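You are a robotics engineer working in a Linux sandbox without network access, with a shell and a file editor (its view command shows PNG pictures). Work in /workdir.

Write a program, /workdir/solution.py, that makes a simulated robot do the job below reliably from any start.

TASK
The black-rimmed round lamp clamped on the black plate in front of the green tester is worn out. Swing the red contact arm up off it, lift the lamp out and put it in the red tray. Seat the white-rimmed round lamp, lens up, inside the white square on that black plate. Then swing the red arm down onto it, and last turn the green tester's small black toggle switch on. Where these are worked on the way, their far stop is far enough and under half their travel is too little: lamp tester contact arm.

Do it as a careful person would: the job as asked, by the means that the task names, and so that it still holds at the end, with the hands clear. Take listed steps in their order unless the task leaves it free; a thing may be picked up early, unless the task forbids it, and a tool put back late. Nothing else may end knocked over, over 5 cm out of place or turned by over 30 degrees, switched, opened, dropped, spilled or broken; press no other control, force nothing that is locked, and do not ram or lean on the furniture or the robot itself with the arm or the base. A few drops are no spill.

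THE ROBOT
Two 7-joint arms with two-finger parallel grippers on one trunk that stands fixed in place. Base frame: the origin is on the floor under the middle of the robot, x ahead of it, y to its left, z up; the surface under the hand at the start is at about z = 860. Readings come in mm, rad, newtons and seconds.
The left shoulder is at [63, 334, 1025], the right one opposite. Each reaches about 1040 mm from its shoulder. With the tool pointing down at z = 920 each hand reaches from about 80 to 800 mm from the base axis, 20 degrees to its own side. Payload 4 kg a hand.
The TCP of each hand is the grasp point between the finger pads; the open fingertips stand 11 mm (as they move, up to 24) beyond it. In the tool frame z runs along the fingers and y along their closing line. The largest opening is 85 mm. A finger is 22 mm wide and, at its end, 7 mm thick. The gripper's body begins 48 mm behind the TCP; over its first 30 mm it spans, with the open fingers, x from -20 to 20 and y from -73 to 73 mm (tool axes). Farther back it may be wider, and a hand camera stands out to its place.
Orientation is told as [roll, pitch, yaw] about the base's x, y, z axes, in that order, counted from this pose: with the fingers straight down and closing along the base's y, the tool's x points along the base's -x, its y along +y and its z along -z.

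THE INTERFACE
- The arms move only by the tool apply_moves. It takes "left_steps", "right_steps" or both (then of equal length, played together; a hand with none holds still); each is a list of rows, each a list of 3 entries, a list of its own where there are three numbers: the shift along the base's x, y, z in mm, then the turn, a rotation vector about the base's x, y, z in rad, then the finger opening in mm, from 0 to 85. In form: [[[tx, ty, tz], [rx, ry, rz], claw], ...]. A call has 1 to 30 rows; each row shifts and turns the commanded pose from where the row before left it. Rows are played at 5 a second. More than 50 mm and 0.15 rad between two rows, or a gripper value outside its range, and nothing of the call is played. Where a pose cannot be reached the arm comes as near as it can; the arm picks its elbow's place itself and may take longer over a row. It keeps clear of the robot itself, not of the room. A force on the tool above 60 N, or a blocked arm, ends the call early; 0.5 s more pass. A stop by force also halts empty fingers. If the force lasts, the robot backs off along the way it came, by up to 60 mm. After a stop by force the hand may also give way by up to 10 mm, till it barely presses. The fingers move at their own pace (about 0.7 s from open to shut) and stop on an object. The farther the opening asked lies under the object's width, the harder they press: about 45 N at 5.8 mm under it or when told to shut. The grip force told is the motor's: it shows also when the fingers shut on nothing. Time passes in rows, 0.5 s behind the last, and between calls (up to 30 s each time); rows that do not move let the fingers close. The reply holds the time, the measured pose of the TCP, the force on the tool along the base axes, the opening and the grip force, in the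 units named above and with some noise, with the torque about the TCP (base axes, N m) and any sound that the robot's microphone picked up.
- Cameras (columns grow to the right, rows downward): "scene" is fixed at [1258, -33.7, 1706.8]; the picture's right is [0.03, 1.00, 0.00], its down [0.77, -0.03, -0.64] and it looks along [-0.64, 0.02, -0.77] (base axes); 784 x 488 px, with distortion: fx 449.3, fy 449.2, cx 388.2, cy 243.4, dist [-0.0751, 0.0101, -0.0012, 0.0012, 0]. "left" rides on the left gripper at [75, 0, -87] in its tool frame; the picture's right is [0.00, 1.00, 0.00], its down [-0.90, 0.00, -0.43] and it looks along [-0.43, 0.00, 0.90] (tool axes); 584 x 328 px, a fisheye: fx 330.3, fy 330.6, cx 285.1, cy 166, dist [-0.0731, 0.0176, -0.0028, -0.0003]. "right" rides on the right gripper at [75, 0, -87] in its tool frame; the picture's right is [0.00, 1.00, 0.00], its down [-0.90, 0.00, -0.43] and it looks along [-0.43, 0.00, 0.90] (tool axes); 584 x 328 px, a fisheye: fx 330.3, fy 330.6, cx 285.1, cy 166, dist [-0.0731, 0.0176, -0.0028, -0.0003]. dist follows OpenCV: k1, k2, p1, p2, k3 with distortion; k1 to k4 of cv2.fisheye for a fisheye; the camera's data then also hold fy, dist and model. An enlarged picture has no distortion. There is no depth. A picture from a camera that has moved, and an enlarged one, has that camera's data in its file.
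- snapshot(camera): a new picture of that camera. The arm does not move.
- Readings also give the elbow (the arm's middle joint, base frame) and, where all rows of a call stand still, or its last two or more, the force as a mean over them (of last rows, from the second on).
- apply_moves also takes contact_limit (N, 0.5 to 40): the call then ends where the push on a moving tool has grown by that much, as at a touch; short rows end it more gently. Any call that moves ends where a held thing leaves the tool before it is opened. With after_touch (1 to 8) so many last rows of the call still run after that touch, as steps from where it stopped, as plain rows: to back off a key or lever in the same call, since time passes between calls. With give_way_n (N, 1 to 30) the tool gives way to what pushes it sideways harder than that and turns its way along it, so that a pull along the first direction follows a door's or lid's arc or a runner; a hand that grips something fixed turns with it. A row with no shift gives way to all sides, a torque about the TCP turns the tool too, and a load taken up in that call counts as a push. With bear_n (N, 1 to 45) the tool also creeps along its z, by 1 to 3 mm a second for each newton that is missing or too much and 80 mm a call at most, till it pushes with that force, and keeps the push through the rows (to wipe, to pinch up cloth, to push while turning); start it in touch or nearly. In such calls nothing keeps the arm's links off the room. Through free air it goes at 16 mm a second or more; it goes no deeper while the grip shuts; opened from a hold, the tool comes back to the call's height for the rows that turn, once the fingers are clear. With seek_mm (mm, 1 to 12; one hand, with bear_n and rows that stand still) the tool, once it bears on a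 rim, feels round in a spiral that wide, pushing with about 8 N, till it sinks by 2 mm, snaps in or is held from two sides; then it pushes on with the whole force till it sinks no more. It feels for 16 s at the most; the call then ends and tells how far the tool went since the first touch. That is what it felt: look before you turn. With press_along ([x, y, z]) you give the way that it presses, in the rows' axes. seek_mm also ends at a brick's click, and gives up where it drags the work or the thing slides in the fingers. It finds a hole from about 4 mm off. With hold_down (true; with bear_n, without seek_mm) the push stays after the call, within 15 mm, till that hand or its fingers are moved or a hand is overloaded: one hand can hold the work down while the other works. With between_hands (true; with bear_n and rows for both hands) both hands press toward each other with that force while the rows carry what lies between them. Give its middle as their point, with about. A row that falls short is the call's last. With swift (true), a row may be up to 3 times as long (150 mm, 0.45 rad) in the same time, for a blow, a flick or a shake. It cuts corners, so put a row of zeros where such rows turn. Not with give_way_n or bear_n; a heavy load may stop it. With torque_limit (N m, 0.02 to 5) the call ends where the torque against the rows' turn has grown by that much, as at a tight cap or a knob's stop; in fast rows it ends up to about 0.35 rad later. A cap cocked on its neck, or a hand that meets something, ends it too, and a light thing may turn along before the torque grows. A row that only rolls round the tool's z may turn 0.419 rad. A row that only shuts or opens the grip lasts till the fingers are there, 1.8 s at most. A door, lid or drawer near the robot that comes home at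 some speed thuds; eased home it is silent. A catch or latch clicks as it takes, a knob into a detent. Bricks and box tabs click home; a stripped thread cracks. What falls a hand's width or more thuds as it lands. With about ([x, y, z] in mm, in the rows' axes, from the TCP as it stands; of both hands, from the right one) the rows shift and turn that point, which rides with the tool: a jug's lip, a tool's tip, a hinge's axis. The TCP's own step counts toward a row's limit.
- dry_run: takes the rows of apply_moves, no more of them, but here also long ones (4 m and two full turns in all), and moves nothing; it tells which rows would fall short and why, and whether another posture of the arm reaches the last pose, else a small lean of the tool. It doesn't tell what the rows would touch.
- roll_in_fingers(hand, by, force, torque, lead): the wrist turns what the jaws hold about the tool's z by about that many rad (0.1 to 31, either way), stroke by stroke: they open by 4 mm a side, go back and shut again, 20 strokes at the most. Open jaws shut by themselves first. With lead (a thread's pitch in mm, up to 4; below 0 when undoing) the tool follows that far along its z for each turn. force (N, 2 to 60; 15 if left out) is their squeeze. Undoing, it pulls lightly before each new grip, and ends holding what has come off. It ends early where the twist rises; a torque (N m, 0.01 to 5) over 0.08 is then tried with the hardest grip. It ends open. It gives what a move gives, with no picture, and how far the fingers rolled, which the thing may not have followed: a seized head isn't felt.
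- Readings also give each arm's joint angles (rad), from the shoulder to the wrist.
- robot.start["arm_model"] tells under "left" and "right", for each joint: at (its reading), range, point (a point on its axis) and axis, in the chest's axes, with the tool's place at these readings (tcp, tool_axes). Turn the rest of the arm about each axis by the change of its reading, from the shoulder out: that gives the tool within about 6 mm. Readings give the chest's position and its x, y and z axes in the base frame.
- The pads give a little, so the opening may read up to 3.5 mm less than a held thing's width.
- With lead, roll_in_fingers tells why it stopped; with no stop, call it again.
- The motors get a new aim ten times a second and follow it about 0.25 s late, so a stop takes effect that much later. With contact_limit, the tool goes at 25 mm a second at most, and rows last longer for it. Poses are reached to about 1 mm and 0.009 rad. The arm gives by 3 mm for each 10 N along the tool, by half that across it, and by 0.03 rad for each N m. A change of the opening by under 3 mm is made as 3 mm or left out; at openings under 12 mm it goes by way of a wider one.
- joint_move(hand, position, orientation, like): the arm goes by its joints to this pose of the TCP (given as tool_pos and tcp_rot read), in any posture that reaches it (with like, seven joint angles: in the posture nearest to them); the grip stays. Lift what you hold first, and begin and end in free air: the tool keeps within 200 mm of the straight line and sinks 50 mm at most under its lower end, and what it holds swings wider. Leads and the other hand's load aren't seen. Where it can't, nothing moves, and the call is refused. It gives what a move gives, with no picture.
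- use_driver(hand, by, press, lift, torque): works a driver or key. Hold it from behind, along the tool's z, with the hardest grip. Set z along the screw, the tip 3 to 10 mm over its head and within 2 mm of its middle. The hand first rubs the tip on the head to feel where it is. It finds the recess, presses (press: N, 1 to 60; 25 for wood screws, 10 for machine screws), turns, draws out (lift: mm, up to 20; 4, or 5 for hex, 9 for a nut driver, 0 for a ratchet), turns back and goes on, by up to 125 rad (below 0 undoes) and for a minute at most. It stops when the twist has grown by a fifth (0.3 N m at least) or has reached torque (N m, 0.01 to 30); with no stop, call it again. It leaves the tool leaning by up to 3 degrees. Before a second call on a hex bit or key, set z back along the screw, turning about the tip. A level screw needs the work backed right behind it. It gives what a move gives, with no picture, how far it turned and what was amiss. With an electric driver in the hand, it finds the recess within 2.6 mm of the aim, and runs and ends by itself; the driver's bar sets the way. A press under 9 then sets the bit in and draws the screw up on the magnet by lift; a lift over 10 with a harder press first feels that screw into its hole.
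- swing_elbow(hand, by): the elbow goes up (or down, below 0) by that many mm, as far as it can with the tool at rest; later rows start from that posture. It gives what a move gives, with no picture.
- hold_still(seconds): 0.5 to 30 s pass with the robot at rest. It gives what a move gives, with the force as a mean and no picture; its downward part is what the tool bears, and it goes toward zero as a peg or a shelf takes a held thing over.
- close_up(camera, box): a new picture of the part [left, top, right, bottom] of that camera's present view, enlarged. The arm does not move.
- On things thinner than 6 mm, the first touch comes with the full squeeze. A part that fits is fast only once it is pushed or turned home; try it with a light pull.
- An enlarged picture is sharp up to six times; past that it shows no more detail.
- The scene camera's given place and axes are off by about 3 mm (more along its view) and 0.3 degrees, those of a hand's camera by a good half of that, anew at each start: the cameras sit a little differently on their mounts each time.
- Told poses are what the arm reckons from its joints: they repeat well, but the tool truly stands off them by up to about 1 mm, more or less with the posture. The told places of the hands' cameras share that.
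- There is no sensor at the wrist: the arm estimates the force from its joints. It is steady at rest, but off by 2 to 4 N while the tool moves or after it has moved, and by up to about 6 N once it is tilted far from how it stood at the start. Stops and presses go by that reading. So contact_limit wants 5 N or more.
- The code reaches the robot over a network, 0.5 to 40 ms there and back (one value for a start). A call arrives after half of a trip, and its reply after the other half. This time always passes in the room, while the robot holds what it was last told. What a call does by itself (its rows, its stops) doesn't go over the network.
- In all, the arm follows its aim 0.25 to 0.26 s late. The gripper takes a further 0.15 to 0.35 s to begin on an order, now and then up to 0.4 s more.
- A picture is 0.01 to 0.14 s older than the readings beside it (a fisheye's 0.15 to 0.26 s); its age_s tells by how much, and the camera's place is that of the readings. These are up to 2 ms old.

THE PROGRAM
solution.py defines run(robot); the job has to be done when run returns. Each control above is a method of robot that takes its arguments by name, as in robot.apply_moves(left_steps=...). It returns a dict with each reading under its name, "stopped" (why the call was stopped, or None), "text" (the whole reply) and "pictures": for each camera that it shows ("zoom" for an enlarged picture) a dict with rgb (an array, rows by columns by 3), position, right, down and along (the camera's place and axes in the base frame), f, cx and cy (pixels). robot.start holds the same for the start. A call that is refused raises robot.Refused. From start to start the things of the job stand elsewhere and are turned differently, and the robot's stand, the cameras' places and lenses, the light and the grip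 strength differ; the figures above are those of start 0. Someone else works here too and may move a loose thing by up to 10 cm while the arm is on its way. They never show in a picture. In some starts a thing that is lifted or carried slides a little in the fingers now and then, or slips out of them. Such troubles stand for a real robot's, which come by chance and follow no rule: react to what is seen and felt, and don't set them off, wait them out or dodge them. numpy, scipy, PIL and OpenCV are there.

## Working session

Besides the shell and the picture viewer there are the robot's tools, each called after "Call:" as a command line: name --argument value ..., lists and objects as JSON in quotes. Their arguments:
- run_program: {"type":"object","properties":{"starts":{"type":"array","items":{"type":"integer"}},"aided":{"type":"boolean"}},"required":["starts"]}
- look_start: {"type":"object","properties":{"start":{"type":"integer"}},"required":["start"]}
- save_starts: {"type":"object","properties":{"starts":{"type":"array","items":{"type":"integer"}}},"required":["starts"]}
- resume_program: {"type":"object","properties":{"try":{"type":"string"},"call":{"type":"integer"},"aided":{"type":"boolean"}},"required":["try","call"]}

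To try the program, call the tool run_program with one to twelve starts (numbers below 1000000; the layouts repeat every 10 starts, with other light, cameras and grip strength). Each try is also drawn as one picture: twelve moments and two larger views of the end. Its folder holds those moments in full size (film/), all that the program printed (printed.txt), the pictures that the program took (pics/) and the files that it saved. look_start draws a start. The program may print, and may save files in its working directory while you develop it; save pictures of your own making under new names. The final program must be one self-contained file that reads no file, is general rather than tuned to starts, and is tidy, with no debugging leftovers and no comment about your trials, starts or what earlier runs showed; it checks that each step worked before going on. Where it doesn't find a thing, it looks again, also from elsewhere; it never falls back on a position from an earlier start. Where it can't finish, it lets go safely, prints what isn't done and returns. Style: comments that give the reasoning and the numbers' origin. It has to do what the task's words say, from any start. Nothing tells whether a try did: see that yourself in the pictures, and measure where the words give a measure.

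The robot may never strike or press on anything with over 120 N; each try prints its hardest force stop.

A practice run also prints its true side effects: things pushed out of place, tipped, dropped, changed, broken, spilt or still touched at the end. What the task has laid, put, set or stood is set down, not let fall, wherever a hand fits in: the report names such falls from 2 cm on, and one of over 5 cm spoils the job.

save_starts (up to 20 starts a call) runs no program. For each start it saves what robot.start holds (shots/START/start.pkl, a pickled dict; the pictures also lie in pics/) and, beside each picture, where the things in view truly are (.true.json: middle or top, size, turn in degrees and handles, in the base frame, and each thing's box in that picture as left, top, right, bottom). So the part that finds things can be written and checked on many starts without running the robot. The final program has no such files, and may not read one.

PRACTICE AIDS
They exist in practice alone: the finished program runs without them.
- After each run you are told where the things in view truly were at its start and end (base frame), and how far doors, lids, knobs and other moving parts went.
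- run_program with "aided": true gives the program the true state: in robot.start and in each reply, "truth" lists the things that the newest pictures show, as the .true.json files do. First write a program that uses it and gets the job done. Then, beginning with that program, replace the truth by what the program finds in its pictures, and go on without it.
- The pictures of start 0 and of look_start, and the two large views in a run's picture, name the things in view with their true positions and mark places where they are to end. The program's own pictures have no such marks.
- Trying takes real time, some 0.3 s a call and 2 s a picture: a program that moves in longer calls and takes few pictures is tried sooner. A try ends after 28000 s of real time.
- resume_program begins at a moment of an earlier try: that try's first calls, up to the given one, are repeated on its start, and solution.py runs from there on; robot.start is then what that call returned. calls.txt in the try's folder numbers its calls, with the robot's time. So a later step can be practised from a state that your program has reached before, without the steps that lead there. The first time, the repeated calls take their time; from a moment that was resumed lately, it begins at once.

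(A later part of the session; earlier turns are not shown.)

View /workdir/w/final_check2.png

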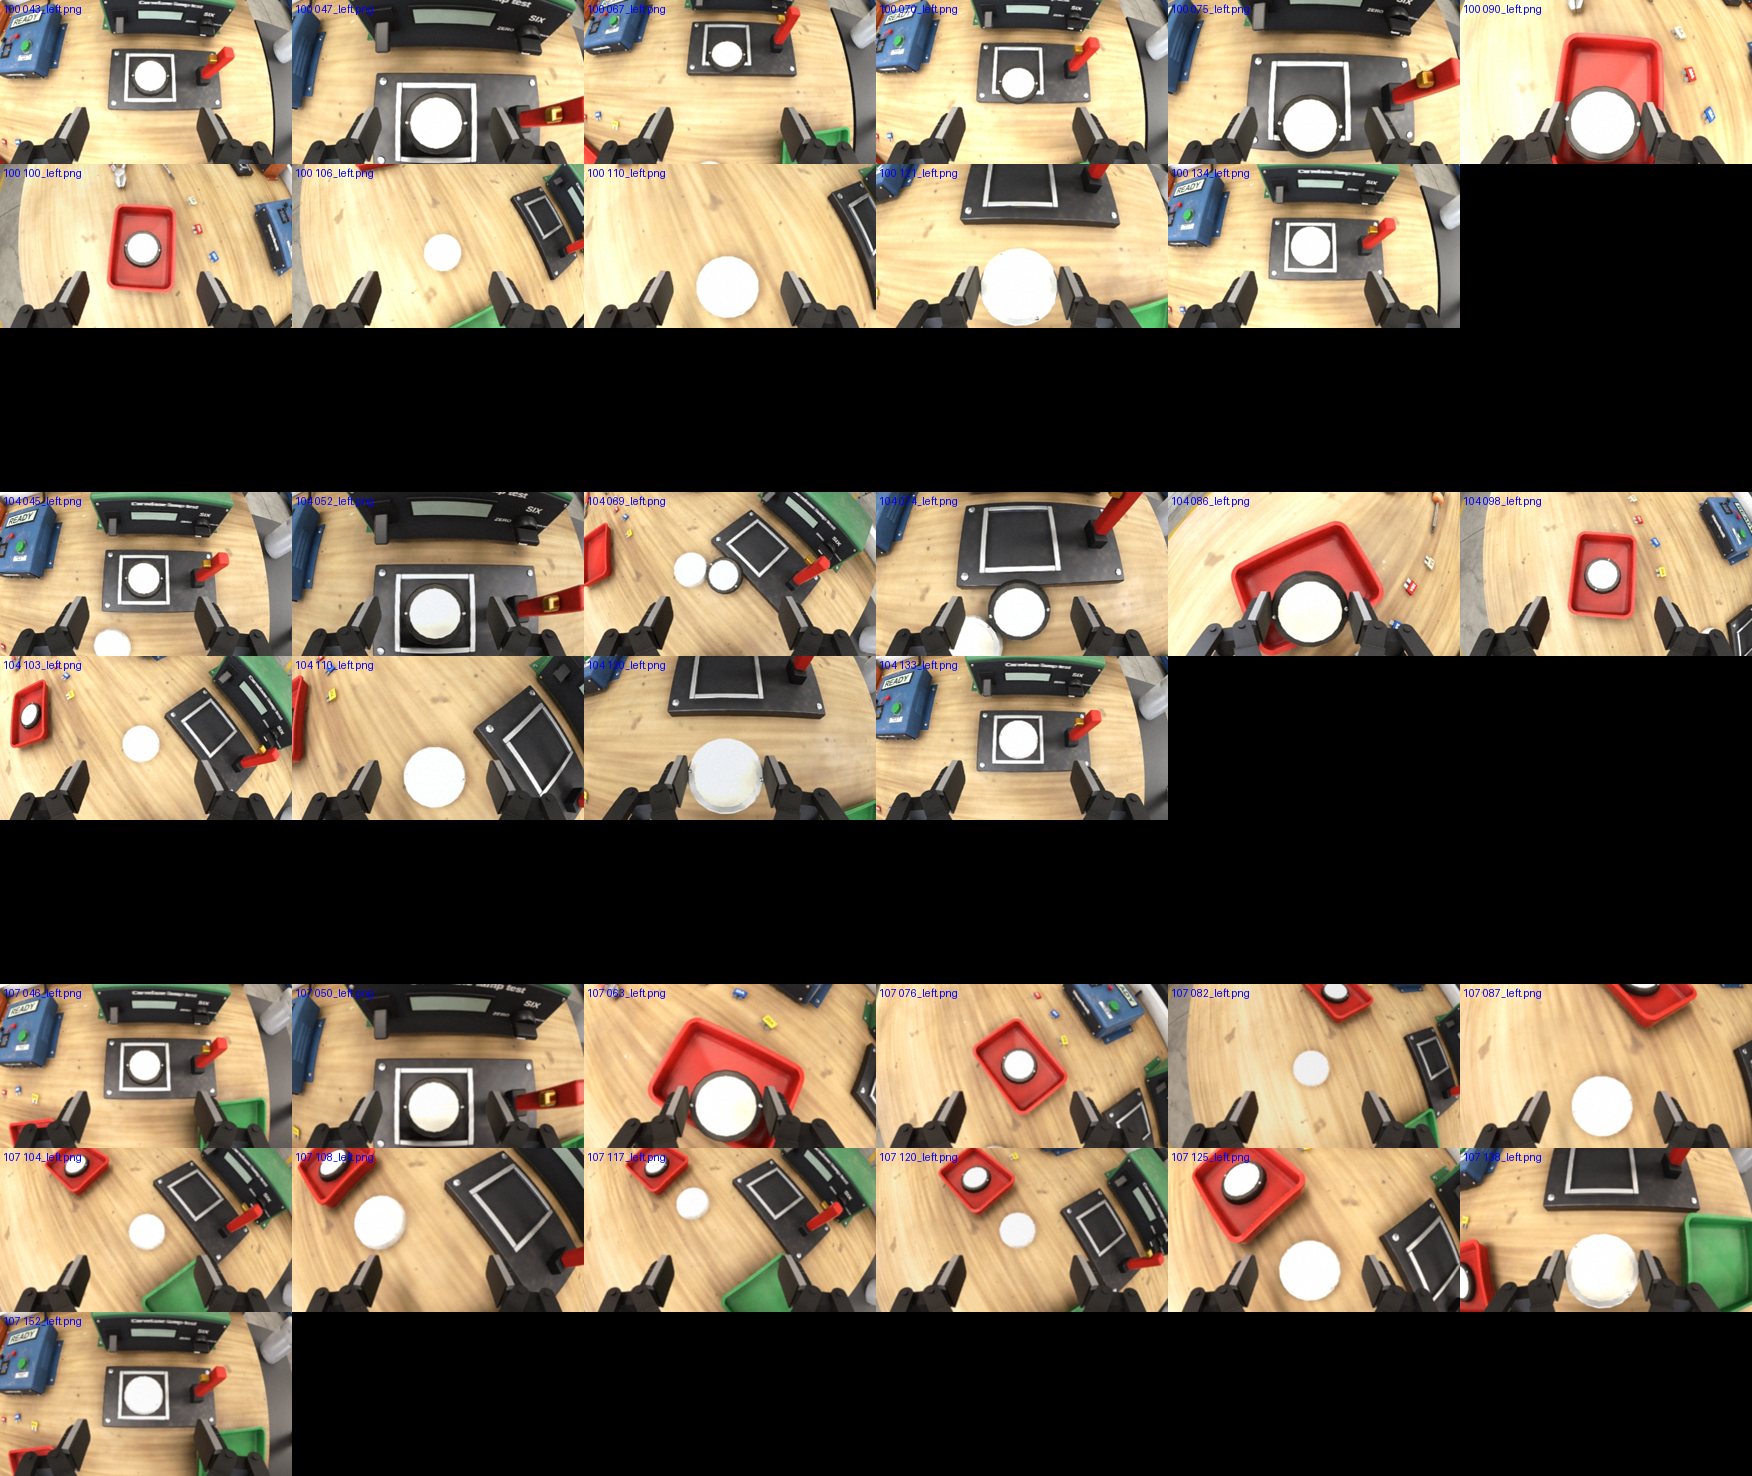

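```bash
cd /workdir && python - <<'E'
from PIL import Image
import numpy as np
fs=['runs/020_start104/pics/120_left.png','runs/020_start107/pics/138_left.png']
im=Image.new('RGB',(1400,600))
for i,f in enumerate(fs):
    a=np.asarray(Image.open(f).convert('RGB').crop((180,148,390,328))).astype(float)/255
    im.paste(Image.fromarray((a**2.5*255).astype('uint8')).resize((700,600),Image.BICUBIC),(700*i,0))
im.save('w/final_check3.png')
E
```

```text
(no output)
```

View /workdir/w/final_check3.png

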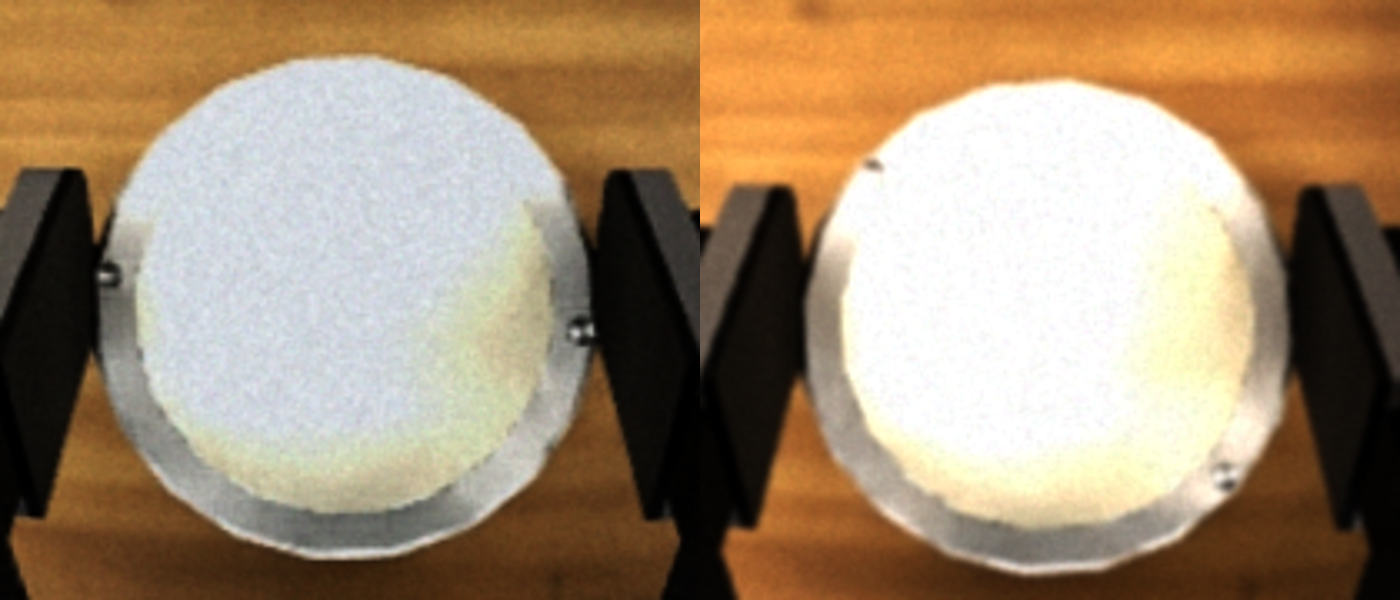

